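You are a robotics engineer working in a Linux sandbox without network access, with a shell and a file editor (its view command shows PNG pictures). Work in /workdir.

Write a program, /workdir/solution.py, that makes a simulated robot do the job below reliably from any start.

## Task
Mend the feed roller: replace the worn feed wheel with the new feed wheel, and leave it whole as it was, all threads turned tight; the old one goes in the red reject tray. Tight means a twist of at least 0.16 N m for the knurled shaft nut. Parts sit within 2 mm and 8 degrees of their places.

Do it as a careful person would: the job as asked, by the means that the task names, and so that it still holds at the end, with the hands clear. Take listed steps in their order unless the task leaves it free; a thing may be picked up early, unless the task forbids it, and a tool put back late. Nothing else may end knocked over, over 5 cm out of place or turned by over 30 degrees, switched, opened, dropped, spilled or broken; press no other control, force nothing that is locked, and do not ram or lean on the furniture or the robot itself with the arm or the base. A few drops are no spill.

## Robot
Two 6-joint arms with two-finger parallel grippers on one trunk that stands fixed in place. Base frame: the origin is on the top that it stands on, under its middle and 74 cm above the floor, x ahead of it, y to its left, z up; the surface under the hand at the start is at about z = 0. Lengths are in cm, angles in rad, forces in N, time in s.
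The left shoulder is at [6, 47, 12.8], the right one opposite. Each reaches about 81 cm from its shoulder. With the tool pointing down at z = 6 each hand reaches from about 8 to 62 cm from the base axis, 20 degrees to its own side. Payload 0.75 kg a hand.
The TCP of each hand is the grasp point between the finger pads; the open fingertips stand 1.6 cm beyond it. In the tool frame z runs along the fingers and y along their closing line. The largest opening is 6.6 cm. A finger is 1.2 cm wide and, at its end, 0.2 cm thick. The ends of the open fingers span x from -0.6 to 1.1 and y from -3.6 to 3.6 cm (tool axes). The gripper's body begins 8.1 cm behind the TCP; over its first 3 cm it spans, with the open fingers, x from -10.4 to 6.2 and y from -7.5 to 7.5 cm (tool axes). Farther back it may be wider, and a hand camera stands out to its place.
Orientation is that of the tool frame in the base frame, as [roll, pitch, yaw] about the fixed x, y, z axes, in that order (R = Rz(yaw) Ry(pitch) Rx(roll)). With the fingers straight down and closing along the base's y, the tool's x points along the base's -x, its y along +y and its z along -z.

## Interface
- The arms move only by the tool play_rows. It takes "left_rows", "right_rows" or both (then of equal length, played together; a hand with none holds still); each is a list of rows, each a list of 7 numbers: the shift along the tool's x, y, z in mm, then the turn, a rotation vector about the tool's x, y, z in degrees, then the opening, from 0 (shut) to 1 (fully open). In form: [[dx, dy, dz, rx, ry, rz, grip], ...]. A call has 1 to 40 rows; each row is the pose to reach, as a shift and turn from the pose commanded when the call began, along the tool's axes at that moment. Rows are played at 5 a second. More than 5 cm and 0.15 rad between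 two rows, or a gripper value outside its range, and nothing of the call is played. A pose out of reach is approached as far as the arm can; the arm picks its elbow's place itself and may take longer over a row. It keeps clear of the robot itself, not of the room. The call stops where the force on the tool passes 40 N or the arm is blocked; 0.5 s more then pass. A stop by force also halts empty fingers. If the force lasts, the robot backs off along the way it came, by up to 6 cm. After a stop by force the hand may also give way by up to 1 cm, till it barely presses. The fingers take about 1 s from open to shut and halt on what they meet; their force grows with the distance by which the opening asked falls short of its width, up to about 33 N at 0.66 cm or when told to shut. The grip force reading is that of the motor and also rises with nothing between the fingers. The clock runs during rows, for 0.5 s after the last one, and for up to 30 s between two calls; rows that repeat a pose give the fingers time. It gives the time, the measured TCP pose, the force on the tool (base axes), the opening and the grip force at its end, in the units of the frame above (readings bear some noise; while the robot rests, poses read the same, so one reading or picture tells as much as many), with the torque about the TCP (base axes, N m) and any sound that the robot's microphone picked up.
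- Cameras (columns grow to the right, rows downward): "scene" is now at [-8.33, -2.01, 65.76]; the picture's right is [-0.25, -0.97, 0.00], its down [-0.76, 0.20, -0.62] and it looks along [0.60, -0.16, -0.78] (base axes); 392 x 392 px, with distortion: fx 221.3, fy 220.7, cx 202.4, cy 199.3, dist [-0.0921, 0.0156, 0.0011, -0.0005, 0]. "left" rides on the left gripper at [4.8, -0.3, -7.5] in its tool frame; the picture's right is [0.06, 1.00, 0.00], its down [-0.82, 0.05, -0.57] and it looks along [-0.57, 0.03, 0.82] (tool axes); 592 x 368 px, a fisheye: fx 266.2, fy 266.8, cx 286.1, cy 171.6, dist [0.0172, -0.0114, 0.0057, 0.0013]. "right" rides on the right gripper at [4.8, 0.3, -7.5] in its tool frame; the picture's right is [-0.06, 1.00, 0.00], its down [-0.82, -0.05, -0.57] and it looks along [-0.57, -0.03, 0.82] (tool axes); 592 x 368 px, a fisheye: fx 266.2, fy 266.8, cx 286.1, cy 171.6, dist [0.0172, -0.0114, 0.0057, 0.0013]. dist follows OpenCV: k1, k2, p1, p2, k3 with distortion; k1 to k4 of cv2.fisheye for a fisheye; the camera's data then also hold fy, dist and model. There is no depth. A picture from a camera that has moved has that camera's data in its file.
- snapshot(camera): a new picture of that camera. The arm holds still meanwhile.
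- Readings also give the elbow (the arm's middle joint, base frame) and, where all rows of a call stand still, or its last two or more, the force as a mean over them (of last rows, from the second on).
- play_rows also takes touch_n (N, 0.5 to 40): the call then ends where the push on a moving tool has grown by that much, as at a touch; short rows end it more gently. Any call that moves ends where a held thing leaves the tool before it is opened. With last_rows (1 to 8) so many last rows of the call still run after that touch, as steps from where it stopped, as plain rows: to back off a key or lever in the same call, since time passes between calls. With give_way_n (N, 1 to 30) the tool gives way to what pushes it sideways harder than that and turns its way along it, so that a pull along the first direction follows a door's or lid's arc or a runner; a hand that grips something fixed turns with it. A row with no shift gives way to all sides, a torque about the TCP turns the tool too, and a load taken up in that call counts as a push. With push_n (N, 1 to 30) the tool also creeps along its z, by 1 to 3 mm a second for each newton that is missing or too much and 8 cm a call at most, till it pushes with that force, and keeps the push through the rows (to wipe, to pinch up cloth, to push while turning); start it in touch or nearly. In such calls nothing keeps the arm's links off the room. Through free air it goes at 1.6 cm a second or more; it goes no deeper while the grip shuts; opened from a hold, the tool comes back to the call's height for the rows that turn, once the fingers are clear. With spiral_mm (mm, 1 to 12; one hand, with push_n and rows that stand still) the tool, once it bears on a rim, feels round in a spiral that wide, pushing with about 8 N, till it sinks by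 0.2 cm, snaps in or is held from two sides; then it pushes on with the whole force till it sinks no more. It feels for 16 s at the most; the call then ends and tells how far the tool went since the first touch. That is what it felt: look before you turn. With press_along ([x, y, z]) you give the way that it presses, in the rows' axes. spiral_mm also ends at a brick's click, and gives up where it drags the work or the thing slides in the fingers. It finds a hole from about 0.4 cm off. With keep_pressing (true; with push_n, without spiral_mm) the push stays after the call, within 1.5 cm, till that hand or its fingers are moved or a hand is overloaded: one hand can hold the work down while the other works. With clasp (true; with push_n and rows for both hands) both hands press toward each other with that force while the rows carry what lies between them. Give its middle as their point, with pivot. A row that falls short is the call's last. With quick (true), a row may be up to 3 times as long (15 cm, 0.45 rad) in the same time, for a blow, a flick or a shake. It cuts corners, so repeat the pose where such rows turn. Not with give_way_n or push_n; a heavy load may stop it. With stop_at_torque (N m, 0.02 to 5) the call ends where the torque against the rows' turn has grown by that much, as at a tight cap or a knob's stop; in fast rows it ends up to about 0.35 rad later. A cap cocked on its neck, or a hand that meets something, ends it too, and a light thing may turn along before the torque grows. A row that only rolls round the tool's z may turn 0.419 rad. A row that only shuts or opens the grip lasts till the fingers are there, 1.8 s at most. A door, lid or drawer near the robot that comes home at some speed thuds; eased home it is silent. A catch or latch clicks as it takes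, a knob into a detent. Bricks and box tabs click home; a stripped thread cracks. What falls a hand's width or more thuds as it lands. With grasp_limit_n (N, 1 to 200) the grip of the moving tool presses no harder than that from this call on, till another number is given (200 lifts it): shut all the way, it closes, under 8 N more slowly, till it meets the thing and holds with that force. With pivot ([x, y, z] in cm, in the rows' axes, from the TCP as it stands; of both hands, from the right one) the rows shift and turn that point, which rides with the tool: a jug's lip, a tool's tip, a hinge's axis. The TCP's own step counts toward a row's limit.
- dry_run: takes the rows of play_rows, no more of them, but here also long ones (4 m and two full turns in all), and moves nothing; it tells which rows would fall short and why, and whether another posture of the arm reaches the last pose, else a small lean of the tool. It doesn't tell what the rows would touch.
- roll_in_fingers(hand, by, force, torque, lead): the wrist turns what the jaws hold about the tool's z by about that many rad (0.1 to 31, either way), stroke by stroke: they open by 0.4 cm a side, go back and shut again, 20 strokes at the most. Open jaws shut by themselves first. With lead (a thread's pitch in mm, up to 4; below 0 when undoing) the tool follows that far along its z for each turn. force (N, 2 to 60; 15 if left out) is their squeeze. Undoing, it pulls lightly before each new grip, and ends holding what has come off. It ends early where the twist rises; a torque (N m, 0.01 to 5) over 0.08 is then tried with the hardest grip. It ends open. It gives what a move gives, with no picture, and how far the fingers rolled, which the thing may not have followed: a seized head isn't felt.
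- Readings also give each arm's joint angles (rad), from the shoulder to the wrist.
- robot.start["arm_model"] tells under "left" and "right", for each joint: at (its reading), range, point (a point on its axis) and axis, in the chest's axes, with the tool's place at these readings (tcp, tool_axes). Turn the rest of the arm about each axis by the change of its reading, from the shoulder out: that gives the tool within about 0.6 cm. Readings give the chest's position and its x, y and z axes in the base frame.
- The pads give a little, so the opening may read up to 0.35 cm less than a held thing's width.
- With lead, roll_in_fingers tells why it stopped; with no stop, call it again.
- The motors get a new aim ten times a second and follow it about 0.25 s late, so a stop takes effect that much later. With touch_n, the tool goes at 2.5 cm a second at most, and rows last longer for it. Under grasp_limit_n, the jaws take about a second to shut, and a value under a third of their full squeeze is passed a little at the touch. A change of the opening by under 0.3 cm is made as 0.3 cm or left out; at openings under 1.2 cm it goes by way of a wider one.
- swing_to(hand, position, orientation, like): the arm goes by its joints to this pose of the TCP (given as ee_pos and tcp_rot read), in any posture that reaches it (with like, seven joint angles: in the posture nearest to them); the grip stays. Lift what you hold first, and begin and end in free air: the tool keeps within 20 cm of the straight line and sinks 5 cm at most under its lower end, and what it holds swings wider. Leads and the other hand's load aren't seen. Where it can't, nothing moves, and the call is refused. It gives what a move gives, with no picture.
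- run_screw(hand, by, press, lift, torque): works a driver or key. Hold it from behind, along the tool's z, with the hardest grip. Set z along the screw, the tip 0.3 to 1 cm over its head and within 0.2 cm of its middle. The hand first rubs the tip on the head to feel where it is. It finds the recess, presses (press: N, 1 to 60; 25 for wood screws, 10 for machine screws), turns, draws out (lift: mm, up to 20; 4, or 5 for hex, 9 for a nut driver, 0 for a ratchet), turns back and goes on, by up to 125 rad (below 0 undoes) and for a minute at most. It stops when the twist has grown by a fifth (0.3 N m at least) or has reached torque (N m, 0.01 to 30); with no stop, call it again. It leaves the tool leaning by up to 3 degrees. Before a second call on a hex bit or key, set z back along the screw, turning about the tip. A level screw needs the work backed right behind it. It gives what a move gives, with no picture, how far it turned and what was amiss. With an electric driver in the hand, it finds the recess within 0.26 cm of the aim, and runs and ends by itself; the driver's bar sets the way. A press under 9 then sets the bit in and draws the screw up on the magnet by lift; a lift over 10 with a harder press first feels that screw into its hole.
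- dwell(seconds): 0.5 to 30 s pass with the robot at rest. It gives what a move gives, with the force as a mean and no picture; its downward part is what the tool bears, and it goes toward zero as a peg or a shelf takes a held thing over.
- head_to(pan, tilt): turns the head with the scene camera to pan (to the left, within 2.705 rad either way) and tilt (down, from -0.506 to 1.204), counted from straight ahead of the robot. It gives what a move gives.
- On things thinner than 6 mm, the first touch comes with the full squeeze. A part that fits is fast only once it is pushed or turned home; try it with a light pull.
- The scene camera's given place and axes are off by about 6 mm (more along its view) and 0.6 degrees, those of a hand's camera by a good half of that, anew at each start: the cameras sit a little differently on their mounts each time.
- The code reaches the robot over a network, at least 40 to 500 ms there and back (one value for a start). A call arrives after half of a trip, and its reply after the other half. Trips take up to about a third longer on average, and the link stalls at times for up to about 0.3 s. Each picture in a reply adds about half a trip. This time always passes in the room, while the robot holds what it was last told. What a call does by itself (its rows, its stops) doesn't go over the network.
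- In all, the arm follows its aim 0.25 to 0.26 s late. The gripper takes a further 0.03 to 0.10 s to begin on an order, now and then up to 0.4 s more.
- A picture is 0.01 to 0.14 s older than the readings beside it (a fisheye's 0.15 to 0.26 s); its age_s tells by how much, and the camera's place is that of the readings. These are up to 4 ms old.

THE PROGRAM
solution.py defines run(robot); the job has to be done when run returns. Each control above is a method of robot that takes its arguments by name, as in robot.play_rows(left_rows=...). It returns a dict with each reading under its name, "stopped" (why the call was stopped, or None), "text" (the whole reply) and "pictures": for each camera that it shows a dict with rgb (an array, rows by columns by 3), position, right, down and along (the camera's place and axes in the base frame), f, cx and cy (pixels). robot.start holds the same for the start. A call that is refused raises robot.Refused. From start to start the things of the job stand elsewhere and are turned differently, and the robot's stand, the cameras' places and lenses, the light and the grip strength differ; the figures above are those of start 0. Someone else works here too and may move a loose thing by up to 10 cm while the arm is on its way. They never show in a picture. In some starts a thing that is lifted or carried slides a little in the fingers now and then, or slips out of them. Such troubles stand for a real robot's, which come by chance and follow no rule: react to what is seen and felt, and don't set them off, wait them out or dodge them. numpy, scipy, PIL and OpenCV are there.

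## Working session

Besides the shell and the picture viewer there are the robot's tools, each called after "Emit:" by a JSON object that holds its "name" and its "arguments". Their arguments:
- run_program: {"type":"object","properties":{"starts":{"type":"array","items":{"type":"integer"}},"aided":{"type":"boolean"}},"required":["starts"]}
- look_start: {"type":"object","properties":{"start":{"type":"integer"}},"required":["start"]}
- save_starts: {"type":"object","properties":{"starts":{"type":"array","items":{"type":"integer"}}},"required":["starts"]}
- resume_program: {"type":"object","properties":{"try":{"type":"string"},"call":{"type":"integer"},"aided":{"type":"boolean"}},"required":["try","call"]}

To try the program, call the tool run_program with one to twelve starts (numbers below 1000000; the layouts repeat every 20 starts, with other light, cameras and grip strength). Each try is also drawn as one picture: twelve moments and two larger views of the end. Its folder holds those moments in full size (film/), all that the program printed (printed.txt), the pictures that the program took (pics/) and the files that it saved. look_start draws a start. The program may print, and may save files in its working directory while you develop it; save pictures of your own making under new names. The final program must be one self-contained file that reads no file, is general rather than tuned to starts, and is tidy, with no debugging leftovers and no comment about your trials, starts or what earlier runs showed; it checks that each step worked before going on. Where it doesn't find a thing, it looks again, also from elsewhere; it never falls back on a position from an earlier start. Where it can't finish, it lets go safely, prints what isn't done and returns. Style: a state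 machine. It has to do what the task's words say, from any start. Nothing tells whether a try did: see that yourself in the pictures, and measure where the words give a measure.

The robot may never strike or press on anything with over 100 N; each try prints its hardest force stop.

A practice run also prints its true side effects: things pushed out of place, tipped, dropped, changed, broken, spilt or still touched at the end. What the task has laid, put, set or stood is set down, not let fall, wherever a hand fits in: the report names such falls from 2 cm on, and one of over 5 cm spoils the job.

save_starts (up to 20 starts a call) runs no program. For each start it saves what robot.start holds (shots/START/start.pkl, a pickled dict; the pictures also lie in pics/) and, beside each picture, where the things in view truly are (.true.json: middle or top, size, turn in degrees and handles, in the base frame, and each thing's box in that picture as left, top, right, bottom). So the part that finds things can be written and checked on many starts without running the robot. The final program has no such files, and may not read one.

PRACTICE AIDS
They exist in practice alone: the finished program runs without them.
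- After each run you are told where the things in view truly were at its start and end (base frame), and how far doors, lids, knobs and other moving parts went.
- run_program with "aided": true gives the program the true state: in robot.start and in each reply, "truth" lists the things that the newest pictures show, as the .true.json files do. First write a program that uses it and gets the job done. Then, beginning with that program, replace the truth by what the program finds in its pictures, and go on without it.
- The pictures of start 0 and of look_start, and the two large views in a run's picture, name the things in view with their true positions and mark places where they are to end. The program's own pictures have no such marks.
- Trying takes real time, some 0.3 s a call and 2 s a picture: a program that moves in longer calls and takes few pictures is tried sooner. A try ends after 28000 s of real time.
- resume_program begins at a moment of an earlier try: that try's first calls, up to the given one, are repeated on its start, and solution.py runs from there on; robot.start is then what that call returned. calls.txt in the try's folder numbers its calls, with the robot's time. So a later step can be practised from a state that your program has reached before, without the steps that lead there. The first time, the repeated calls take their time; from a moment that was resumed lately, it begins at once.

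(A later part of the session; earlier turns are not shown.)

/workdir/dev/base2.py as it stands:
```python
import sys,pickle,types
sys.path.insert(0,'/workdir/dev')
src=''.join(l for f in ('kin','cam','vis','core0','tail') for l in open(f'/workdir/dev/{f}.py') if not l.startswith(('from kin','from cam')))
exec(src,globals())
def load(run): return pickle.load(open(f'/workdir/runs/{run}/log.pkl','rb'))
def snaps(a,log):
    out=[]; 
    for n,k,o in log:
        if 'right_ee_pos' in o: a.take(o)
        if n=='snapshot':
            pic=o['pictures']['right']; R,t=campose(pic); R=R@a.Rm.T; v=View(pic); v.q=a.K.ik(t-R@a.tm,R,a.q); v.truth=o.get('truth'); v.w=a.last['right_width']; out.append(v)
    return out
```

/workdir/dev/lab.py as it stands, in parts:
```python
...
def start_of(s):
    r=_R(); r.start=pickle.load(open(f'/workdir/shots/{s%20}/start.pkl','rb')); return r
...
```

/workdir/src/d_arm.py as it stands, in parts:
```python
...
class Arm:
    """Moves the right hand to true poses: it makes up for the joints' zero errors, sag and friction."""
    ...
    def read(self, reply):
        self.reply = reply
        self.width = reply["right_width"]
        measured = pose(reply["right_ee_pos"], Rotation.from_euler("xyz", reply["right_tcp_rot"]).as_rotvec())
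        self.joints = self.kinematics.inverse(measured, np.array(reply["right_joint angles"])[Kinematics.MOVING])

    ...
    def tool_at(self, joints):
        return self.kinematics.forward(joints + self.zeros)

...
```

```bash
cd /workdir; cut -c1-200 runs/016_start0/printed.txt | grep -v "^ \[" | head -120
```

```text
== 0 FIND_ROLLER  t=0.0 real=0
== 12 CALIBRATE  t=22.0 real=39
15 sight 0.95 100 tip [-0.13  0.2  -0.21]
18 sight 0.79 103 tip [ 0.01 -0.08  0.  ]
21 sight 0.79 64 tip [-0.07  0.03  0.04]
24 sight 0.82 79 tip [-0.05 -0.08 -0.06]
27 sight 0.82 144 tip [ 0.05 -0.02 -0.05]
30 sight 0.90 97 tip [-0.01  0.    0.  ]
33 sight 0.93 84 tip [-0.01  0.02  0.02]
33 orange [np.float32(0.7920961), np.float32(0.04237658), np.float32(0.9725798)] 
== 33 SURVEY  t=81.9 real=78
   cal [0.001, 0.001, -0.003, -0.039, 0.017, -0.026, 0.081, -0.015, -0.444, -0.007, 0.005, 0.003, 0.689, -1.294, 0.011]
33 lying feed wheel 1.00 83 [-8.42 -7.07  1.18] yaw 20.5 tilt [-0.01 -0.  ]  err [-0.12  0.03 -0.02] yawerr 0.5 ttilt 0
33 lying reject tray 1.00 17 [10.6  16.41  1.68] yaw -179.2 tilt [-0.03 -0.  ]  err [-0.4   2.41  0.18] yawerr 0.0 ttilt 0
33 lying reject tray 0.10 4 [12.34 16.86  1.52] yaw 162.0 tilt [0.01 0.  ]  err [1.34 2.86 0.02] yawerr 0.0 ttilt 0
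33 lying reject tray 0.91 21 [10.82 13.91  1.46] yaw 0.3 tilt [ 0.01 -0.  ]  err [-0.18 -0.09 -0.04] yawerr 0.0 ttilt 0
33 lying reject tray 0.68 13 [10.78 19.27  1.44] yaw 1.0 tilt [ 0.01 -0.01]  err [-0.22  5.27 -0.06] yawerr 0.0 ttilt 0
33 lying reject tray 0.90 36 [10.82 13.88  1.38] yaw 180.0 tilt [-0.01  0.07]  err [-0.18 -0.12 -0.12] yawerr 0.0 ttilt 0
33 lying reject tray 0.90 36 [10.78 13.75  1.48] yaw 0.3 tilt [ 0.07 -0.04]  err [-0.22 -0.25 -0.02] yawerr 0.0 ttilt 0
33 lying reject tray 0.37 16 [10.71 18.25  1.49] yaw 0.7 tilt [0.01 0.01]  err [-0.29  4.25 -0.01] yawerr 0.0 ttilt 0
33 lying reject tray 0.38 15 [13.62 15.35  1.4 ] yaw 90.0 tilt [0.   0.02]  err [ 2.62  1.35 -0.1 ] yawerr 0.0 ttilt 0
33 survey [ 31.22 -22.02   1.18] [50.68 -1.28  1.38] 
== 33 CHOOSE  t=81.9 real=84
== 33 UNSCREW nut t=81.9 real=84
38 stroke 1 part [ 0.06 -0.04 18.38] yaw -73.9 F [1.4, 2.0, -2.2] Mz -0.05 w 2.85   err [ 0.06 -0.04 -0.02] yawerr 0.0 ttilt 0
45 stroke 2 part [ 0.05 -0.04 18.5 ] yaw -74.7 F [-1.0, 0.1, 10.2] Mz -0.05 w 2.88   err [ 0.05 -0.04 -0.  ] yawerr 0.0 ttilt 0
51 stroke 3 part [ 0.03 -0.04 18.68] yaw -73.6 F [1.9, 2.1, -0.3] Mz -0.03 w 2.82   err [ 0.03 -0.04  0.08] yawerr 0.0 ttilt 0
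56 stroke 4 part [ 0.04 -0.06 18.81] yaw -74.4 F [2.9, 2.1, 0.6] Mz 0.0 w 2.91   err [ 0.04 -0.06  0.01] yawerr 0.0 ttilt 0
63 stroke 5 part [ 0.06 -0.05 18.87] yaw -74.0 F [-1.0, 1.1, 3.6] Mz 0.0 w 2.82   err [ 0.06 -0.05 -0.03] yawerr 0.0 ttilt 0
69 stroke 6 part [ 0.04 -0.01 19.03] yaw -74.2 F [6.1, 6.1, 0.7] Mz -0.05 w 2.91   err [ 0.04 -0.01  0.03] yawerr 0.0 ttilt 0
76 stroke 7 part [ 0.02 -0.04 19.07] yaw -74.1 F [0.6, -0.4, 4.1] Mz 0.0 w 2.82   err [ 0.02 -0.04 -0.03] yawerr 0.0 ttilt 0
77 pull [-0.07 -0.02  0.39] part [-0.06 -0.06 19.46] yaw -73.8 F [-4.1, -4.2, -3.3] Mz -0.01 w 2.82   err [ 0.04 -0.06  0.06] yawerr 0.0 ttilt 1
78 pull [-0.1  -0.04  0.94] part [-0.09 -0.08 20.01] yaw -73.8 F [-4.9, -3.5, -2.8] Mz -0.03 w 2.82   err [0.01 0.02 0.01] yawerr 0.0 ttilt 1
== 79 PARK nut t=179.6 real=146
82 hold nut 0.85 35 [-11.2    4.98   7.59] yaw 158.5 tilt [-0.37 -0.3 ] H [-0.12 -0.    1.26] err [ 0.1   0.08 -0.11] yawerr 0.0 ttilt 0
84 set [ 0.06  0.03 -0.11] part [-11.21   4.95   0.59] yaw 158.8 F [-0.7, -2.3, -1.8] Mz 0.0 w 2.82 stopped in row 7 (right hand): the force on the tool changed  err [ 0.09  0.05 -0.11] yawerr 0.0 tti
88 lying nut 0.71 35 [-11.24   4.94   0.67] yaw 158.8 tilt [-0.    0.01]  err [ 0.06  0.04 -0.03] yawerr 0.0 ttilt 0
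== 88 CHOOSE nut t=195.7 real=160
== 88 TAKE_OFF sprocket t=195.7 real=160
95 hold sprocket 0.75 60 [ 0.02  0.02 16.83] yaw 2.1 tilt [ 0.31 -0.09] H [-0.02  0.01  1.43] err [0.02 0.02 0.03] yawerr 2.1 ttilt 0
== 96 PARK sprocket t=208.6 real=168
99 hold sprocket 0.95 76 [ -1.96 -13.04   7.66] yaw -0.2 tilt [0.46 0.  ] H [-0.03  0.01  1.44] err [ 0.04 -0.04  0.06] yawerr 1.8 ttilt 0
101 set [-0.03  0.01  0.08] part [ -2.13 -12.96   0.88] yaw -0.3 F [0.6, -0.1, 0.1] Mz 0.02 w 2.88 stopped in row 7 (right hand): the force on the tool changed  err [-0.03 -0.06  0.08] yawerr 2.7 ttil
105 lying sprocket 0.97 133 [ -2.1  -12.97   0.84] yaw -0.5 tilt [ 0.06 -0.05]  err [0.1  0.03 0.04] yawerr 2.5 ttilt 0
== 105 CHOOSE sprocket t=221.7 real=179
== 105 TAKE_OFF bearing t=221.7 real=179
111 hold bearing 0.66 52 [ 0.    0.02 15.37] yaw 0.0 tilt [-0.4  -0.07] H [0.01 0.03 1.46] err [ 0.    0.02 -0.03] yawerr 0.0 ttilt 0
== 112 PARK bearing t=234.3 real=188
115 hold bearing 0.70 56 [-17.34  -1.14   7.65] yaw 59.2 tilt [ 0.31 -0.81] H [-0.01  0.05  1.39] err [ 0.06  0.06 -0.05] yawerr 0.0 ttilt 1
117 set [-0.07 -0.06  0.06] part [-17.27  -1.21   0.61] yaw 59.2 F [0.1, 1.3, 2.7] Mz 0.04 w 3.39 stopped in row 7 (right hand): the force on the tool changed  err [ 0.03 -0.01  0.01] yawerr 0.0 ttilt
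122 lying bearing 0.98 82 [-17.28  -1.18   0.55] yaw 59.2 tilt [ 0.01 -0.03]  err [ 0.02  0.02 -0.05] yawerr 0.0 ttilt 0
== 122 CHOOSE bearing t=249.6 real=199
== 122 TAKE_OFF feed wheel t=249.6 real=199
133 hold feed wheel 0.76 54 [ 0.02  0.   13.65] yaw 3.0 tilt [0.57 0.31] H [0.02 0.01 1.06] err [0.02 0.   0.05] yawerr 1.0 ttilt 0
== 134 PARK feed wheel t=268.4 real=211
138 hold feed wheel 0.96 70 [-8.53 10.93  8.  ] yaw 88.3 tilt [0.04 0.4 ] H [-0.02  0.01  1.1 ] err [ 0.07  0.03 -0.1 ] yawerr 0.3 ttilt 1
140 set [-0.34 -0.18  0.02] part [-8.68 10.76  1.22] yaw 88.9 F [-0.2, 0.7, -0.1] Mz 0.05 w 4.86 stopped in row 7 (right hand): the force on the tool changed  err [ 0.02 -0.04 -0.08] yawerr -0.1 ttilt
144 lying feed wheel 0.91 74 [-8.7  10.78  1.18] yaw 88.6 tilt [-0.08  0.03]  err [ 0.1  -0.02 -0.02] yawerr -0.4 ttilt 0
== 144 CHOOSE feed wheel t=284.7 real=225
== 144 TAKE_OFF spacer t=284.7 real=225
154 hold spacer 0.37 22 [ 0.01  0.07 11.68] yaw 0.1 tilt [ 1.09 -0.26] H [-0.05  0.03  1.17] err [ 0.01 -0.03  0.08] yawerr 0.0 ttilt 0
== 155 PARK spacer t=304.9 real=241
159 hold spacer 0.76 45 [ -9.82 -16.26   7.92] yaw 30.1 tilt [0.25 0.15] H [-0.11  0.01  1.27] err [ 0.08  0.04 -0.08] yawerr 0.0 ttilt 1
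161 set [-0.47 -0.26 -0.01] part [-10.03 -16.33   0.79] yaw 30.1 F [-0.5, -0.2, 2.6] Mz 0.01 w 2.88 stopped in row 7 (right hand): the force on the tool changed  err [ 0.07 -0.03 -0.01] yawerr 0.0 tti
166 lying spacer 0.59 38 [-10.08 -16.32   0.76] yaw 30.1 tilt [-0.01 -0.02]  err [ 0.02 -0.02 -0.04] yawerr 0.0 ttilt 0
== 166 CHOOSE spacer t=321.2 real=255
== 166 TAKE_OFF worn feed wheel t=321.2 real=255
174 hold worn feed wheel 0.64 18 [0.05 0.01 9.61] yaw 0.0 tilt [-0.01  0.12] H [-0.04  0.02  1.43] err [ 0.05  0.01 -0.09] yawerr 0.0 ttilt 0
== 175 DISCARD worn feed wheel t=339.9 real=268
175 plan tray (np.float64(0.20205512912249501), array([[-0.87, -0.43,  0.25, 50.3 ],
       [-0.42,  0.9 ,  0.12, -1.49],
       [-0.28,  0.  , -0.96,  3.6 ],
       [ 0.  ,  0.  ,  0.  ,  1.  ]])) part [ 0.14 -0.01 19.85] yaw -0.2 F [-4.7, -4.2, -2.8] Mz 0.03 w 4.86   err [ 0.04 -0.01 -0.05] yawerr 0.0 ttilt 1
181 lying reject tray 0.54 25 [11.18 14.04  1.27] yaw -179.9 tilt [-0.07  0.12]  err [ 0.18  0.04 -0.23] yawerr 0.0 ttilt 0
184 set [-0.18 -0.15  0.11] part [10.62 13.71  2.34] yaw 22.1 F [2.4, 0.4, 0.3] Mz -0.06 w 4.86 stopped in row 3 (right hand): the force on the tool changed  err [0.12 0.01 0.04] yawerr 0.0 ttilt 15
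189 lying worn feed wheel 1.00 28 [10.91 13.93  1.62] yaw 0.6 tilt [-0.02  0.03]  err [0.11 0.03 0.02] yawerr 0.0 ttilt 0
189 tray [array([[ 1.  ,  0.  ,  0.  , 50.78],
       [-0.  ,  1.  ,  0.  , -1.23],
       [ 0.  ,  0.  ,  1.  ,  1.62],
       [ 0.  ,  0.  ,  0.  ,  1.  ]])] 
== 189 CHOOSE worn feed wheel t=358.8 real=284
== 189 FETCH feed wheel t=358.8 real=284
189 plan feed wheel (np.float64(1.3455015305021263), np.float64(3.3984879947957958), np.float64(0.0)) 
192 lying feed wheel 0.89 70 [-8.32 -7.07  1.15] yaw 20.5 tilt [-0.03  0.04]  err [-0.02  0.03 -0.05] yawerr 0.5 ttilt 0
203 hold feed wheel 1.00 75 [-8.82 -7.01  4.11] yaw 22.5 tilt [-0.37  1.55] H [-0.47 -0.03  1.11] err [ 0.08 -0.01  0.01] yawerr 0.5 ttilt 1
== 203 PUT_ON feed wheel t=381.2 real=299
207 hold feed wheel 0.95 71 [-0.04 -0.02 21.14] yaw 179.7 tilt [0.04 0.53] H [-0.46 -0.02  1.1 ] err [ 0.06 -0.02  0.04] yawerr 0.7 ttilt 1
207 sight 0.84 87 tip [-0.11  0.07  0.08]
214 over part [-0.16 -0.3  18.75] yaw -179.9 F [0.3, 0.2, 0.3] Mz 0.01 w 4.77   err [ 0.04 -0.1   0.05] yawerr 0.1 ttilt 1
215 down part [-0.07 -0.14 18.62] yaw -179.7 F [0.8, -0.1, -6.5] Mz 0.01 w 4.77 stopped in row 3 (right hand): the force on the tool changed  err [ 0.03 -0.04  0.02] yawerr 0.3 ttilt 1
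216 down part [-0.04 -0.18 18.47] yaw -179.7 F [-0.9, 0.0, -5.9] Mz -0.01 w 4.77 stopped in row 4 (right hand): the force on the tool changed  err [ 0.06 -0.08 -0.03] yawerr 0.3 ttilt 1
217 down part [-0.05 -0.18 18.25] yaw -179.7 F [0.2, -1.2, -6.0] Mz -0.02 w 4.77 stopped in row 4 (right hand): the force on the tool changed  err [ 0.05 -0.08  0.05] yawerr 0.3 ttilt 1
Traceback (most recent call last):
  File "solution.py", line 1364, in run
    (EXPERIMENT or Job.run)(job)
    ~~~~~~~~~~~~~~~~~~~~~~~^^^^^
  File "solution.py", line 844, in run
    self.state = self.step()
                 ~~~~~~~~~^^
  File "solution.py", line 1361, in step
    return inner(self)
  File "solution.py", line 848, in step
    return getattr(self, self.state.name.lower())()
           ~~~~~~~~~~~~~~~~~~~~~~~~~~~~~~~~~~~~~~^^
  File "solution.py", line 1288, in put_on
    raise Stuck(f"the {kind.name} does not go on")
sol.Stuck: the feed wheel does not go on
```

```bash
cd /workdir; cut -c1-200 runs/016_start1/printed.txt | grep -v "^ \[" | grep -v "reject tray\|stroke" | head -80; ls runs/016_start0 runs/016_start1
```

```text
== 0 FIND_ROLLER  t=0.0 real=0
== 13 CALIBRATE  t=22.9 real=45
16 sight 0.95 91 tip [ 0.15 -0.47 -0.2 ]
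19 sight 0.75 96 tip [ 0.04 -0.09 -0.02]
22 sight 0.88 72 tip [-0.02 -0.05  0.04]
25 sight 0.86 84 tip [-0.03 -0.05 -0.06]
29 sight 0.83 150 tip [ 0.03 -0.01 -0.03]
32 sight 0.87 96 tip [-0.03 -0.04 -0.01]
35 sight 0.92 83 tip [-0.01 -0.02 -0.01]
35 orange [np.float32(0.77294886), np.float32(0.03404196), np.float32(0.973741)] 
== 35 SURVEY  t=87.3 real=86
   cal [0.001, -0.001, 0.004, -0.036, 0.039, 0.007, 0.315, 0.023, 0.04, -0.002, 0.01, 0.005, -0.15, -2.759, -0.014]
35 lying feed wheel 1.00 80 [-10.68  -3.14   1.16] yaw -26.3 tilt [-0.01  0.01]  err [-0.08  0.06 -0.04] yawerr -1.3 ttilt 0
35 survey [ 28.42 -18.13   1.16] [50.08 -1.12  1.31] 
== 35 CHOOSE  t=87.3 real=92
== 35 UNSCREW nut t=87.3 real=92
78 pull [-0.03  0.01  0.21] part [-0.   -0.07 19.31] yaw -74.0 F [-3.6, -3.2, -3.4] Mz 0.02 w 2.9   err [ 0.1  -0.07  0.01] yawerr 0.0 ttilt 0
79 pull [-0.05  0.02  0.89] part [-0.02 -0.06 19.99] yaw -74.0 F [-4.8, -3.3, -3.6] Mz 0.0 w 2.9   err [-0.02 -0.06  0.09] yawerr 0.0 ttilt 0
== 80 PARK nut t=182.3 real=152
84 hold nut 0.81 34 [-9.18  8.05  7.39] yaw -141.6 tilt [ 0.22 -0.67] H [-0.16  0.01  1.61] err [ 0.02  0.05 -0.11] yawerr 0.0 ttilt 0
86 set [ 0.06 -0.14 -0.03] part [-9.13  7.84  0.67] yaw -141.2 F [-2.4, -3.4, -1.5] Mz -0.01 w 2.9 stopped in row 7 (right hand): the force on the tool changed  err [-0.03  0.04 -0.03] yawerr 0.0 ttil
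90 lying nut 0.58 25 [-8.97  7.85  0.67] yaw -141.2 tilt [-0.01 -0.01]  err [ 0.13  0.05 -0.03] yawerr 0.0 ttilt 0
== 90 CHOOSE nut t=197.3 real=165
== 90 TAKE_OFF sprocket t=197.3 real=165
96 hold sprocket 0.74 57 [-0.02 -0.01 16.82] yaw 2.1 tilt [0.01 0.03] H [0.03 0.02 1.39] err [-0.02 -0.01  0.02] yawerr 2.1 ttilt 0
== 97 PARK sprocket t=211.1 real=174
101 hold sprocket 0.95 74 [ -4.75 -11.52   7.78] yaw -26.5 tilt [ 0.21 -0.06] H [0.04 0.02 1.37] err [-0.05  0.08  0.08] yawerr 2.5 ttilt 0
103 set [-0.36 -0.19  0.08] part [ -4.88 -11.66   0.88] yaw -27.1 F [-1.0, -0.3, 0.9] Mz 0.01 w 2.9 stopped in row 7 (right hand): the force on the tool changed  err [-0.08  0.04  0.08] yawerr 1.9 tti
107 lying sprocket 0.91 124 [ -4.87 -11.69   0.88] yaw -27.3 tilt [ 0.08 -0.03]  err [-0.07  0.01  0.08] yawerr 1.7 ttilt 0
== 107 CHOOSE sprocket t=224.8 real=186
== 107 TAKE_OFF bearing t=224.8 real=186
116 hold bearing 0.64 49 [-0.05  0.04 15.39] yaw -0.1 tilt [-0.3  -0.45] H [0.1  0.04 1.07] err [-0.05  0.04 -0.01] yawerr 0.0 ttilt 0
== 117 PARK bearing t=239.6 real=198
121 hold bearing 0.74 58 [  2.89 -13.31   7.43] yaw -6.4 tilt [-0.07  0.19] H [0.07 0.03 1.13] err [-0.01  0.09 -0.17] yawerr 0.0 ttilt 0
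123 set [-0.1  -0.23 -0.03] part [  2.89 -13.14   0.52] yaw -6.4 F [-2.4, -0.1, 1.1] Mz -0.02 w 3.38 stopped in row 7 (right hand): the force on the tool changed  err [-0.11  0.06 -0.08] yawerr 0.0 tt
127 lying bearing 0.93 78 [  2.84 -13.13   0.53] yaw -6.4 tilt [ 0.   -0.02]  err [-0.16  0.07 -0.07] yawerr 0.0 ttilt 0
== 127 CHOOSE bearing t=253.7 real=210
== 127 TAKE_OFF feed wheel t=253.7 real=210
134 hold feed wheel 0.81 58 [ 0.    0.   13.56] yaw -0.5 tilt [0.61 0.22] H [0.05 0.02 1.06] err [ 0.    0.   -0.04] yawerr -0.5 ttilt 0
== 135 PARK feed wheel t=268.0 real=220
139 hold feed wheel 0.93 67 [-16.93   3.24   7.45] yaw 91.6 tilt [-0.68  0.88] H [0.02 0.02 1.09] err [ 0.07  0.04 -0.05] yawerr -0.4 ttilt 0
141 set [ 0.09 -0.46 -0.  ] part [-16.54   2.96   1.2 ] yaw 91.9 F [-1.1, 0.3, -0.3] Mz -0.01 w 4.86 stopped in row 5 (right hand): the force on the tool changed  err [-0.04  0.06 -0.  ] yawerr -0.1 t
145 lying feed wheel 0.95 75 [-16.47   3.01   1.18] yaw 91.9 tilt [-0.1   0.06]  err [ 0.03  0.11 -0.02] yawerr -0.1 ttilt 0
== 145 CHOOSE feed wheel t=283.5 real=234
== 145 TAKE_OFF spacer t=283.5 real=234
153 hold spacer 0.38 22 [-0.06 -0.01 11.67] yaw -0.1 tilt [ 1.1  -0.77] H [-0.01  0.03  1.05] err [-0.06 -0.01  0.07] yawerr 0.0 ttilt 0
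== 154 PARK spacer t=301.9 real=247
158 hold spacer 0.88 52 [-13.84 -11.65   7.56] yaw 42.0 tilt [0.67 0.63] H [-0.05  0.01  1.12] err [-0.04  0.05 -0.04] yawerr 0.0 ttilt 1
160 set [-0.44 -0.13 -0.02] part [-13.98 -11.68   0.78] yaw 42.5 F [0.3, -0.3, 0.4] Mz 0.03 w 2.86 stopped in row 7 (right hand): the force on the tool changed  err [-0.08  0.02 -0.02] yawerr 0.0 ttil
165 lying spacer 0.59 38 [-13.95 -11.7    0.77] yaw 42.5 tilt [ 0.   -0.03]  err [-0.05 -0.   -0.03] yawerr 0.0 ttilt 0
== 165 CHOOSE spacer t=317.8 real=261
== 165 TAKE_OFF worn feed wheel t=317.8 real=261
174 hold worn feed wheel 0.64 18 [0.02 0.   9.64] yaw -0.1 tilt [0.01 0.03] H [0.11 0.03 1.28] err [ 0.02  0.   -0.06] yawerr 0.0 ttilt 0
== 175 DISCARD worn feed wheel t=337.5 real=275
175 plan tray (np.float64(0.12464318344442304), array([[-0.88, -0.11,  0.47, 49.58],
       [-0.09,  0.99,  0.05, -1.2 ],
       [-0.47,  0.  , -0.88,  3.79],
       [ 0.  ,  0.  ,  0.  ,  1.  ]])) part [ 0.07 -0.2  20.06] yaw -0.1 F [-4.5, -3.3, -4.0] Mz -0.01 w 4.86   err [-0.03 -0.   -0.04] yawerr 0.0 ttilt 1
183 set [-0.08 -0.4   0.21] part [10.75 13.59  2.8 ] yaw 2.2 F [-4.7, -6.2, -1.4] Mz 0.02 w 4.86 stopped in row 2 (right hand): the force on the tool changed  err [ 0.05 -0.01  0.  ] yawerr 0.0 ttilt 
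187 lying worn feed wheel 1.00 28 [11.85 13.81  1.6 ] yaw 0.5 tilt [-0.    0.03]  err [ 0.15  0.11 -0.  ] yawerr 0.0 ttilt 0
187 tray [array([[ 1.  ,  0.  ,  0.  , 51.07],
       [-0.  ,  1.  ,  0.  , -1.36],
       [ 0.  ,  0.  ,  1.  ,  1.6 ],
       [ 0.  ,  0.  ,  0.  ,  1.  ]])] 
== 187 CHOOSE worn feed wheel t=354.2 real=290
== 187 FETCH feed wheel t=354.2 real=290
187 plan feed wheel (np.float64(1.4764012244017013), np.float64(3.0045643565308593), np.float64(0.0)) 
 line 939, in move
    done = self.arm.move(*poses, **options)
  File "solution.py", line 686, in move
    return self.play(commands + commands[-1:] * hold, opening, **options)
           ~~~~~~~~~^^^^^^^^^^^^^^^^^^^^^^^^^^^^^^^^^^^^^^^^^^^^^^^^^^^^^
  File "solution.py", line 662, in play
    if not self.call("play_rows", right_rows=rows, **options):
           ~~~~~~~~~^^^^^^^^^^^^^^^^^^^^^^^^^^^^^^^^^^^^^^^^^
  File "solution.py", line 635, in call
    self.read(getattr(self.robot, name)(**arguments))
              ~~~~~~~~~~~~~~~~~~~~~~~~~^^^^^^^^^^^^^
  File "solution.py", line 1330, in f
    o = getattr(s._r, name)(**k); _J['n'] += 1
runs/016_start0:
bench.png
calls.txt
ck_0.pkl
ck_105.pkl
ck_112.pkl
ck_12.pkl
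ck_122.pkl
ck_134.pkl
ck_144.pkl
ck_155.pkl
ck_166.pkl
ck_175.pkl
ck_189.pkl
ck_203.pkl
ck_33.pkl
ck_79.pkl
ck_88.pkl
ck_96.pkl
film
film.png
log.pkl
pics
printed.txt
solution.py

runs/016_start1:
bench.png
calls.txt
ck_0.pkl
ck_107.pkl
ck_117.pkl
ck_127.pkl
ck_13.pkl
ck_135.pkl
ck_145.pkl
ck_154.pkl
ck_165.pkl
ck_175.pkl
ck_187.pkl
ck_35.pkl
ck_80.pkl
ck_90.pkl
ck_97.pkl
film
film.png
log.pkl
pics
printed.txt
solution.py
```

```bash
cd /workdir; cat > dev/trk.py <<'E'
exec(open('/workdir/dev/lab.py').read())
run=sys.argv[1]; a,b=int(sys.argv[2]),int(sys.argv[3])
L,D=pickle.load(open(f'/workdir/runs/{run}/log.pkl','rb')); r=start_of(int(run.split('start')[1]))
if L[0][1]=='start': r.start=L[0][3]
arm=Arm(r); np.set_printoptions(precision=2,suppress=True,linewidth=220,formatter={'float':lambda x:f'{x:6.2f}'})
I=lambda v:' '.join(f'{x:4.0f}' for x in 1e3*v)
for n,name,k,o,ex in L:
    if a<=n<=b and 'right_ee_pos' in o and ex:
        arm.zeros=ex['zeros']; arm.read(o); G=arm.tool_at(ex['goal'])
        print(n,ex['state'][:6],name[:5],f"{len(k.get('right_rows',[])):2d}",'err',(arm.tool-G)[:3,3],'goal-q',I(ex['goal']-arm.joints),'| cmd-q',I(ex['command']-arm.joints),'F',o['right_wrist_force'],'STOP' if o['stopped'] else '')
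E
python3 dev/trk.py 016_start0 76 220
```

```text
76 UNSCRE play_ 17 err [  0.01  -0.06  -0.11] goal-q   -1   -2   -1    4   -1   -5 | cmd-q    2    8    2    2   -0   -9 F [0.6, -0.4, 4.1] 
77 UNSCRE play_  4 err [ -0.06  -0.08  -0.31] goal-q   -0   -4   -4    2   -3   -0 | cmd-q    2    5   -7    0    1   -4 F [-4.1, -4.2, -3.3] 
78 UNSCRE play_  3 err [ -0.09  -0.10  -0.26] goal-q   -1   -3   -5    2   -4    0 | cmd-q    2    6   -7    0   -0   -4 F [-4.9, -3.5, -2.8] 
79 UNSCRE play_  3 err [ -0.10  -0.09  -0.21] goal-q   -0   -2   -4    0   -4    0 | cmd-q    2    7   -7   -2   -0   -4 F [-4.5, -4.4, -3.4] 
80 PARK play_ 28 err [ -0.01  -0.08   0.11] goal-q   -1    3   -1    4   -3    2 | cmd-q    2   12    2    3   -5    4 F [0.6, 0.5, 1.8] 
81 PARK dwell  0 err [ -0.00  -0.08   0.03] goal-q   -1    1    0    4   -4    2 | cmd-q    2   10    3    3   -6    4 F [-0.3, 0.9, 1.3] 
83 PARK play_  5 err [  0.03   0.01   0.12] goal-q   -1    2    1    4   -2    2 | cmd-q    2   11    4    2   -4    0 F [0.3, 0.3, 1.0] 
84 PARK play_  7 err [  0.06   0.03   0.39] goal-q   -1    5    7    6  -13    2 | cmd-q    2   14   10    4  -15    0 F [-0.7, -2.3, -1.8] STOP
85 PARK play_  2 err [  0.03   0.04  -0.00] goal-q    0    0   -0    0    3    0 | cmd-q    0    0   -0    0    3    0 F [1.3, 1.8, -0.6] 
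86 PARK play_  4 err [ -0.15  -0.13   0.10] goal-q   -0   10  -12   -2    7   -0 | cmd-q   -0  -23  -15   -2   11   -1 F [-0.1, 0.8, -2.9] 
87 PARK dwell  0 err [ -0.14  -0.15   0.18] goal-q    0   11  -11   -2    5    0 | cmd-q    0  -22  -14   -2    9   -1 F [0.5, 0.1, -3.2] 
89 TAKE_O play_ 17 err [  0.02  -0.08   0.28] goal-q    6    6   -0  -10    1    2 | cmd-q    3  -27    3   -7   -1    5 F [3.7, 4.8, 1.8] 
90 TAKE_O play_  4 err [  0.01  -0.07   0.28] goal-q    5    9   -5  -10    6    2 | cmd-q    2  -24   -2   -7    4    5 F [4.9, 5.1, 1.9] 
91 TAKE_O play_  1 err [ -0.07  -0.24   0.29] goal-q    5   10   -6   -4   -2   -1 | cmd-q    7   13   -9  -12    2    4 F [-4.3, -4.4, -1.4] 
92 TAKE_O play_  1 err [ -0.03  -0.07  -0.01] goal-q    2    0   -1   -3   -2    0 | cmd-q    9   13  -10  -14    1    5 F [-3.5, -3.5, -1.1] 
93 TAKE_O play_  2 err [ -0.02  -0.02  -0.06] goal-q   -1   -2    1    3   -3   -1 | cmd-q    6   11   -7   -9    0    4 F [-4.3, -2.6, -0.4] 
94 TAKE_O dwell  0 err [ -0.02  -0.02  -0.06] goal-q   -1   -2    1    3   -3   -1 | cmd-q    6   11   -7   -9    0    4 F [-3.2, -3.6, -0.3] 
96 TAKE_O play_  7 err [  0.01  -0.04  -0.19] goal-q   -1   -0   -6    4    4   -3 | cmd-q    6   13  -16   -8    6    2 F [-4.5, -4.8, -4.1] 
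97 PARK play_ 13 err [  0.16  -0.10  -0.05] goal-q    8   -6    6   -7   -5   13 | cmd-q    5    7    9  -13   -7   15 F [0.8, -0.3, 0.4] 
98 PARK dwell  0 err [  0.14  -0.08  -0.14] goal-q    7   -7    4   -7   -2   13 | cmd-q    4    6    7  -13   -4   15 F [1.2, -0.1, -0.9] 
100 PARK play_  5 err [  0.05   0.03   0.00] goal-q    5   -3    5  -12   -5   11 | cmd-q    2   10    8  -12   -7    8 F [0.2, -0.6, 0.5] 
101 PARK play_  7 err [ -0.03   0.01   0.58] goal-q    5    9   10  -12  -25   12 | cmd-q    2   23   13  -12  -27   10 F [0.6, -0.1, 0.1] STOP
102 PARK play_  2 err [ -0.08  -0.06  -0.01] goal-q    2   -1    0   -3   -6    3 | cmd-q    2   -1    0   -3   -6    3 F [-0.7, -1.1, 0.1] 
103 PARK play_  4 err [ -0.02   0.01   0.38] goal-q    1    9    2   -3   -5    1 | cmd-q    1  -24   -8   -5   -3    3 F [0.2, 0.1, -3.3] 
104 PARK dwell  0 err [  0.01   0.02   0.47] goal-q    1   10    3   -2   -7    0 | cmd-q    1  -23   -7   -4   -4    2 F [0.9, -0.2, -2.4] 
106 TAKE_O play_ 14 err [ -0.15   0.03   0.60] goal-q   -5    8    8    4   -8   -5 | cmd-q    2  -25   11   -1  -10   -1 F [5.0, 4.3, 2.0] 
107 TAKE_O play_  6 err [ -0.13   0.06   0.40] goal-q   -6    6    4    6   -6   -5 | cmd-q    1    0    7    1   -8   -2 F [1.1, 1.9, 2.6] 
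108 TAKE_O play_  1 err [ -0.03   0.02   0.11] goal-q   -2    3   -1    3    2   -2 | cmd-q   -4   10    6    5   -6   -4 F [0.5, 0.6, 1.3] 
109 TAKE_O play_  2 err [  0.01  -0.02   0.08] goal-q    0    3   -2    0    2    1 | cmd-q   -1    9    5    2   -6   -1 F [-0.2, 0.4, 7.6] 
110 TAKE_O dwell  0 err [  0.01  -0.02   0.08] goal-q    0    3   -2    0    2    1 | cmd-q   -1    9    5    2   -6   -1 F [-0.4, -0.1, 7.7] 
112 TAKE_O play_ 10 err [ -0.01   0.00   0.19] goal-q    0   -4   13   -1  -13   -0 | cmd-q   -1    2    3    0  -11   -3 F [-4.1, -3.8, -3.1] 
113 PARK play_ 17 err [ -0.15  -0.03   0.17] goal-q   -4    2    4    2  -12    7 | cmd-q    3   12   10    3  -18    3 F [-0.5, 0.5, 0.9] 
114 PARK dwell  0 err [ -0.19  -0.06   0.03] goal-q   -5    0    1    2   -9    7 | cmd-q    2   10    7    3  -15    3 F [1.4, 0.9, 1.2] 
116 PARK play_  5 err [ -0.05  -0.05   0.17] goal-q   -2    4    1    2   -7   -1 | cmd-q    5   13    7   -4  -14    1 F [-0.6, -0.2, 1.7] 
117 PARK play_  7 err [ -0.07  -0.06   0.56] goal-q   -6   13    4   10  -20  -11 | cmd-q    1   22   10    4  -26   -8 F [0.1, 1.3, 2.7] STOP
118 PARK play_  2 err [ -0.09  -0.14   0.01] goal-q   -0   -0    1   -0   -9   -0 | cmd-q   -0   -0    1   -0   -9   -0 F [-0.3, 0.1, -0.3] 
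119 PARK play_  4 err [ -0.10  -0.04   0.35] goal-q   -2   10   -0   -1   -6    2 | cmd-q   -2  -23  -10    2   -4   -1 F [0.6, 0.2, -2.9] 
120 PARK dwell  0 err [ -0.06  -0.01   0.50] goal-q   -1   11    4   -1  -11    3 | cmd-q   -1  -22   -6    2   -9   -1 F [-0.4, -1.0, -2.8] 
121 PARK dwell  0 err [ -0.05   0.02   0.54] goal-q   -1   11    5   -1  -11    3 | cmd-q   -1  -22   -5    2   -9   -1 F [1.2, 0.9, -2.4] 
123 TAKE_O play_ 18 err [ -0.05   0.12   0.39] goal-q   -0   -5   21   -5  -17    3 | cmd-q   -4  -38   27   -0  -24    7 F [4.6, 4.7, 1.9] 
124 TAKE_O play_  9 err [ -0.03   0.09  -0.14] goal-q    0  -11   13   -5  -15   -1 | cmd-q   -3   -2   19   -0  -21    2 F [0.0, 0.6, 1.2] 
125 TAKE_O play_  1 err [ -0.07   0.02  -0.60] goal-q    0  -12   -2   -4   -1   -1 | cmd-q   -3  -39   17   -8  -22    3 F [4.3, 4.5, 1.3] 
126 TAKE_O play_  1 err [  0.31   0.10   0.13] goal-q   -0   -4   11    7    2   -3 | cmd-q   -4  -43    4   -1  -19    1 F [0.0, 0.9, -0.9] 
127 TAKE_O play_  1 err [  0.15   0.07   0.24] goal-q    1    4    2    1    6   -1 | cmd-q   -3  -38   14    5  -15   -4 F [4.6, 4.6, 0.4] 
128 TAKE_O play_  1 err [ -0.26  -0.13  -0.02] goal-q    0    0   -1   -5  -12    7 | cmd-q   -3    3   12   -1  -12    4 F [-0.4, -0.2, 0.8] 
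129 TAKE_O play_  1 err [ -0.11  -0.12  -0.09] goal-q    1   -1   -1   -2   -7    0 | cmd-q   -3    1    1   -3  -19    5 F [-3.7, -4.0, -1.7] 
130 TAKE_O play_  1 err [ -0.10   0.22  -0.06] goal-q   -6   -2    0    2    3   -2 | cmd-q   -0  -34    1    0  -16    2 F [0.1, 0.9, -1.3] 
131 TAKE_O play_  2 err [  0.03  -0.05  -0.02] goal-q   -1   -0   -0    6   -0   -6 | cmd-q    4  -33    1    4  -20   -1 F [2.1, -2.2, 0.2] 
132 TAKE_O dwell  0 err [  0.03  -0.05  -0.01] goal-q   -1   -0    0    6   -1   -6 | cmd-q    4  -33    1    4  -20   -1 F [1.6, -1.9, 0.3] 
134 TAKE_O play_ 14 err [ -0.28   0.03  -0.08] goal-q   -4    4   -9   -0   -0   -5 | cmd-q    1    5   -9   -2   -2   -1 F [-4.0, -3.6, -3.6] 
135 PARK play_ 21 err [ -0.24  -0.12   0.04] goal-q   -2    2   -2   -2   -9    4 | cmd-q   -3    5   10    2  -21    0 F [-0.1, -0.4, 1.2] 
136 PARK dwell  0 err [ -0.25  -0.11  -0.10] goal-q   -2    1   -5   -4   -5    8 | cmd-q   -2    4    8   -0  -17    4 F [0.9, -0.2, -0.1] 
137 PARK dwell  0 err [ -0.26  -0.12  -0.14] goal-q   -2    1   -6   -4   -4    8 | cmd-q   -2    4    6   -0  -16    4 F [-0.8, -0.1, 1.0] 
139 PARK play_  5 err [ -0.31  -0.16  -0.04] goal-q   -4    5   -9    1   -2    3 | cmd-q   -7    7    3    6  -14   -1 F [0.2, 0.4, 1.9] 
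140 PARK play_  7 err [ -0.34  -0.18   0.52] goal-q   -4   12   -3   -0  -18    8 | cmd-q   -7   15    9    5  -30    4 F [-0.2, 0.7, -0.1] STOP
141 PARK play_  2 err [ -0.12  -0.21   0.08] goal-q    0    0    3    0  -17   -3 | cmd-q    0    0    3    0  -17   -3 F [-1.7, -3.7, -0.1] 
142 PARK play_  4 err [ -0.08  -0.16   0.31] goal-q    1    4    5   -1  -16   -6 | cmd-q    1  -35    5   -2  -18   -3 F [-1.1, 0.5, -1.9] 
143 PARK dwell  0 err [ -0.08  -0.17   0.40] goal-q    1    6    4   -2  -15   -6 | cmd-q    1  -32    4   -3  -17   -4 F [0.8, 0.9, -2.3] 
145 TAKE_O play_ 22 err [  0.10  -0.17   0.41] goal-q    5   -1   15   -2  -15   -5 | cmd-q    1  -39   27   -5  -27   -1 F [5.2, 5.4, 2.0] 
146 TAKE_O play_ 11 err [  0.11  -0.33   0.38] goal-q    8    6    3   -4  -11   -9 | cmd-q    5    9   16   -7  -23   -5 F [0.5, 0.0, 1.6] 
147 TAKE_O play_  1 err [  0.09  -0.12   0.03] goal-q    5    3   -4   -4    5    1 | cmd-q   10   12   11  -11  -19   -4 F [0.5, 0.2, 1.9] 
148 TAKE_O play_  1 err [ -0.20  -0.15  -0.17] goal-q   -3   -2   -3    6   -9   -3 | cmd-q    6   10   -1   -5  -13   -8 F [-3.8, -4.0, -1.0] 
149 TAKE_O play_  1 err [  0.07  -0.13   0.06] goal-q    5   -1    4   -5   -7    1 | cmd-q    3  -32    3   -2  -19   -7 F [2.0, 2.2, -1.6] 
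150 TAKE_O play_  1 err [  0.12   0.05   0.18] goal-q    2    1    5   -2   -0    1 | cmd-q    8  -31   14   -7  -19   -7 F [5.0, 4.9, -0.5] 
151 TAKE_O play_  1 err [ -0.03   0.01   0.05] goal-q   -2    1   -1    3    0    3 | cmd-q    6    6   14   -4  -19   -4 F [1.3, 0.6, 1.6] 
152 TAKE_O play_  2 err [ -0.05  -0.01   0.03] goal-q   -1    1   -1    2   -1    2 | cmd-q    6    5   13   -5  -20   -6 F [-0.8, -0.8, 4.0] 
153 TAKE_O dwell  0 err [ -0.04  -0.01   0.03] goal-q   -1    1   -1    2   -1    2 | cmd-q    7    5   14   -5  -20   -5 F [-1.4, -1.0, 4.5] 
155 TAKE_O play_ 18 err [ -0.13  -0.02   0.20] goal-q   -2   -2   10    2  -15    0 | cmd-q    5    4   11   -5  -17   -7 F [-4.2, -4.6, -2.7] 
156 PARK play_ 15 err [ -0.31  -0.22   0.28] goal-q    2   12   -3   -2  -16    3 | cmd-q    2   23   11   -7  -28   -1 F [0.5, 0.3, 1.8] 
157 PARK dwell  0 err [ -0.34  -0.24   0.16] goal-q    2   12   -7   -2  -12    3 | cmd-q    2   22    7   -7  -24   -1 F [1.1, 0.0, 1.7] 
158 PARK dwell  0 err [ -0.36  -0.25   0.13] goal-q    2   11   -7   -3  -13    4 | cmd-q    3   21    7   -8  -25    0 F [-0.4, 0.2, 2.1] 
160 PARK play_  5 err [ -0.38  -0.18   0.35] goal-q    1   18   -8   -5  -14    6 | cmd-q    2   29    6   -8  -26    0 F [-1.3, -0.3, 0.9] 
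161 PARK play_  7 err [ -0.47  -0.26   0.49] goal-q    1   23   -8   -5  -24    5 | cmd-q    2   33    6   -8  -36   -1 F [-0.5, -0.2, 2.6] STOP
162 PARK play_  2 err [ -0.04  -0.02   0.01] goal-q    1   -1    1   -1   -5   -0 | cmd-q    1   -1    1   -1   -5   -0 F [0.4, 0.4, -0.1] 
163 PARK play_  4 err [ -0.26  -0.14   0.10] goal-q   -1   10   -7   -1   -4   -9 | cmd-q   -1  -21   -7   -2   -6   -7 F [0.5, 0.3, -1.8] 
164 PARK dwell  0 err [ -0.20  -0.12   0.23] goal-q   -1   12   -4    2   -8   -7 | cmd-q   -1  -20   -4    1  -10   -5 F [1.0, -0.5, -3.3] 
165 PARK dwell  0 err [ -0.18  -0.10   0.26] goal-q   -2   11   -2    2   -9   -7 | cmd-q   -2  -20   -2    1  -11   -5 F [0.7, 0.4, -2.9] 
167 TAKE_O play_ 16 err [ -0.09   0.07   0.50] goal-q   -3    4   11    2   -9   -2 | cmd-q    2  -28   25   -1  -21    2 F [1.8, 2.4, 1.8] 
168 TAKE_O play_ 14 err [ -0.08   0.11  -0.23] goal-q   -4  -10    9    3  -10   -2 | cmd-q    2   -0   22    0  -22    2 F [-1.4, -2.9, 13.8] 
169 TAKE_O play_  1 err [  0.01   0.22  -0.19] goal-q   -5   -2   -4    3   13   -2 | cmd-q   -3  -27   19    3   -9    2 F [6.1, 6.1, 5.7] 
170 TAKE_O play_  1 err [ -0.08  -0.09  -0.16] goal-q    1   -1   -4   -1   -1    2 | cmd-q   -2  -28   -2    2   -4   -4 F [0.1, 0.1, -1.1] 
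171 TAKE_O play_  1 err [  0.02  -0.07   0.07] goal-q    2   -2    6   -1   -9    4 | cmd-q   -1  -30    5    2  -13   -1 F [-1.4, 0.1, -2.5] 
172 TAKE_O play_  2 err [  0.01  -0.04   0.14] goal-q    2   -0    5   -4   -8    4 | cmd-q   -1  -28    4   -1  -11   -2 F [-2.0, -0.6, 0.5] 
173 TAKE_O dwell  0 err [  0.02  -0.04   0.17] goal-q    2   -0    6   -4   -9    4 | cmd-q   -0  -28    5   -1  -12   -2 F [-2.1, -1.2, 0.0] 
175 TAKE_O play_ 23 err [  0.13  -0.02  -0.62] goal-q    3  -16    5   -2   -7   -0 | cmd-q   -0   -7    5    1   -9   -5 F [-4.7, -4.2, -2.8] 
176 DISCAR play_ 11 err [ -0.13   0.08  -1.03] goal-q   -3  -32   30    1  -25   -3 | cmd-q   -3  -22   31   -2  -34    2 F [-6.3, -6.5, -2.0] 
177 DISCAR dwell  0 err [ -0.08   0.12  -1.01] goal-q   -3  -35   36    1  -26   -3 | cmd-q   -3  -24   36   -1  -35    2 F [-4.9, -6.5, -2.5] 
178 DISCAR dwell  0 err [ -0.04   0.14  -1.00] goal-q   -2  -39   44    1  -30   -2 | cmd-q   -2  -28   44   -1  -39    3 F [-5.0, -5.9, -1.5] 
179 DISCAR dwell  0 err [ -0.02   0.14  -1.00] goal-q   -2  -36   39    2  -25   -4 | cmd-q   -2  -26   39   -1  -34    1 F [-6.6, -4.6, -1.2] 
180 DISCAR dwell  0 err [ -0.00   0.14  -1.00] goal-q   -2  -37   41    2  -26   -4 | cmd-q   -2  -27   41   -1  -35    1 F [-3.9, -4.3, -1.4] 
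182 DISCAR play_  3 err [ -0.15  -0.08  -1.16] goal-q   -1  -26   16    1  -14   -0 | cmd-q   -2  -16   16   -2  -23    4 F [-6.5, -7.1, -1.7] 
183 DISCAR play_  3 err [ -0.20  -0.18  -1.23] goal-q   -1  -19    1    2   -6   -2 | cmd-q   -2  -47   15   -1  -15    2 F [6.2, 6.1, 1.8] 
184 DISCAR play_  7 err [ -0.18  -0.15   0.61] goal-q   -1   -5   34    2  -45    1 | cmd-q   -2   -2   48   -2  -54    6 F [2.4, 0.4, 0.3] STOP
185 DISCAR play_  2 err [  0.01  -0.01  -0.01] goal-q    0    0   -0   -0    0    0 | cmd-q    0    0   -0   -0    0    0 F [-1.3, -0.5, 0.4] 
186 DISCAR play_  7 err [  0.09  -0.10  -0.66] goal-q    3    3  -28   -1   22   -2 | cmd-q    4  -25  -14    1   20   -5 F [5.1, 5.9, 0.2] 
187 DISCAR dwell  0 err [  0.01  -0.15  -0.55] goal-q    2    7  -30   -2   19   -2 | cmd-q    4  -21  -16   -0   17   -5 F [6.9, 6.9, 0.6] 
188 DISCAR dwell  0 err [ -0.00  -0.15  -0.52] goal-q    2    7  -30   -2   18   -2 | cmd-q    4  -21  -16   -0   16   -5 F [6.5, 7.4, 1.7] 
190 FETCH play_ 39 err [ -0.13  -0.08   0.10] goal-q   -2   11  -11    3    9    3 | cmd-q    4   21    3   -1    0   -0 F [0.9, 0.3, 1.6] 
191 FETCH dwell  0 err [ -0.17  -0.08   0.02] goal-q   -3   11  -14    3   12    4 | cmd-q    3   21    0   -1    3    1 F [0.2, -0.7, 1.6] 
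193 FETCH play_  8 err [ -0.05   0.02   0.03] goal-q   -3   11  -16    3   24    4 | cmd-q   -1   22   -2   -1   15    1 F [0.7, -0.7, 1.5] 
194 FETCH play_  1 err [ -0.26  -0.24  -0.36] goal-q    0   -5   -8   -0   -0   -2 | cmd-q   -1   16   -9    1   15    1 F [-2.8, -2.9, -0.2] 
195 FETCH play_  1 err [ -0.14  -0.15   0.07] goal-q    1    6   -7   -1   -1   -2 | cmd-q   -1  -15  -16    0   15   -5 F [0.2, 0.7, -3.1] 
196 FETCH play_  1 err [  0.14   0.16   0.35] goal-q    1    8    3   -3    1    3 | cmd-q   -1   19  -13   -2   16   -2 F [-2.3, -2.2, -0.4] 
197 FETCH play_  1 err [ -0.25  -0.33  -0.26] goal-q    3    1  -12   -2    2    4 | cmd-q    1   20   -2   -5   17    5 F [-0.1, 1.2, 1.5] 
198 FETCH play_  1 err [ -0.09  -0.13  -0.12] goal-q    1   -2   -2    1   -2    1 | cmd-q    5   18  -12   -2   15    6 F [-1.9, -2.4, 0.1] 
199 FETCH play_  1 err [  0.17   0.29  -0.00] goal-q   -3   -2    3    2   11   -5 | cmd-q    2  -12   -9   -1    5   -0 F [-0.5, -1.0, -1.8] 
200 FETCH play_  2 err [  0.30   0.46   0.03] goal-q   -3   -1    3    0   22   -4 | cmd-q    1  -11   -9   -3   15    1 F [0.1, 0.8, -0.2] 
201 FETCH play_  3 err [ -0.12  -0.02  -0.17] goal-q   -4    2  -10    4   12  -10 | cmd-q    1  -13  -19    1   20   -5 F [0.3, 0.8, -4.2] 
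202 FETCH dwell  0 err [ -0.11   0.05  -0.07] goal-q   -5    3   -7    5   10  -12 | cmd-q   -1  -12  -16    2   18   -7 F [0.4, 0.3, -3.0] 
204 PUT_ON play_ 40 err [ -0.35  -0.31   1.02] goal-q   -2   15   10    5  -24  108 | cmd-q   -2   28  -31    3   21    7 F [-5.5, -4.4, -3.6] 
205 PUT_ON play_  2 err [ -0.03  -0.07   0.09] goal-q    1    8  -10   -1    9   -6 | cmd-q    0   -7   -8   -0    7    0 F [3.8, 4.1, 1.1] 
206 PUT_ON dwell  0 err [ -0.03  -0.07   0.05] goal-q    2    8  -10   -3    8   -5 | cmd-q    1   -8   -8   -2    6    1 F [3.5, 4.6, 0.9] 
208 PUT_ON play_  6 err [  0.02  -0.05  -0.26] goal-q    0    2  -13    2   11   -4 | cmd-q   -1  -13  -11    3    9   -3 F [4.8, 5.0, 0.5] 
209 PUT_ON play_  1 err [ -0.03  -0.09  -0.30] goal-q    2    3  -14   -2   10   -3 | cmd-q    1   18  -25    1   19   -6 F [-1.5, -1.3, -2.4] 
210 PUT_ON play_  1 err [ -0.09  -0.10   0.13] goal-q    2    3   -0   -3   -6    2 | cmd-q    6   20  -25   -0   14   -3 F [-2.7, -3.3, -2.3] 
211 PUT_ON play_  1 err [  0.14   0.17   0.12] goal-q   -1    3    0    1   12   -6 | cmd-q    5   23  -25   -2   11   -1 F [-2.9, -2.7, -2.1] 
212 PUT_ON play_  1 err [  0.12   0.13   0.15] goal-q   -1    3    0    3    9   -6 | cmd-q   -2   26  -25   -1   20   -9 F [-3.2, -2.4, -2.1] 
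213 PUT_ON play_  1 err [  0.11  -0.08   0.11] goal-q    4    1    2   -2   -0    8 | cmd-q    2   27  -23   -1   20   -1 F [-3.3, -2.3, -1.9] 
214 PUT_ON play_  1 err [ -0.14  -0.28  -0.40] goal-q    2   -2  -10   -1   -6    5 | cmd-q    7   25  -11    0   14    4 F [0.3, 0.2, 0.3] 
215 PUT_ON play_ 40 err [ -0.06  -0.13   9.32] goal-q    1   34  259   -1 -304    7 | cmd-q    6   55  261   -0 -306    7 F [0.8, -0.1, -6.5] STOP
216 PUT_ON play_ 38 err [ -0.03  -0.17   9.17] goal-q    2   35  254   -1 -299    8 | cmd-q    5   56  255   -1 -301   12 F [-0.9, 0.0, -5.9] STOP
217 PUT_ON play_ 37 err [ -0.04  -0.17   8.95] goal-q    2   35  245   -1 -291    8 | cmd-q    6   56  247   -1 -293   12 F [0.2, -1.2, -6.0] STOP
218 PUT_ON dwell  0 err [  0.00  -0.01  -0.18] goal-q   -0   -0   -6    1    5   -1 | cmd-q   -0   -0   -6    1    5   -1 F [3.3, 3.7, 1.2] 
219 PUT_ON dwell  0 err [  0.00  -0.01  -0.18] goal-q   -0   -0   -6    1    5   -1 | cmd-q   -0   -0   -6    1    5   -1 F [3.9, 3.8, 1.8] 
```

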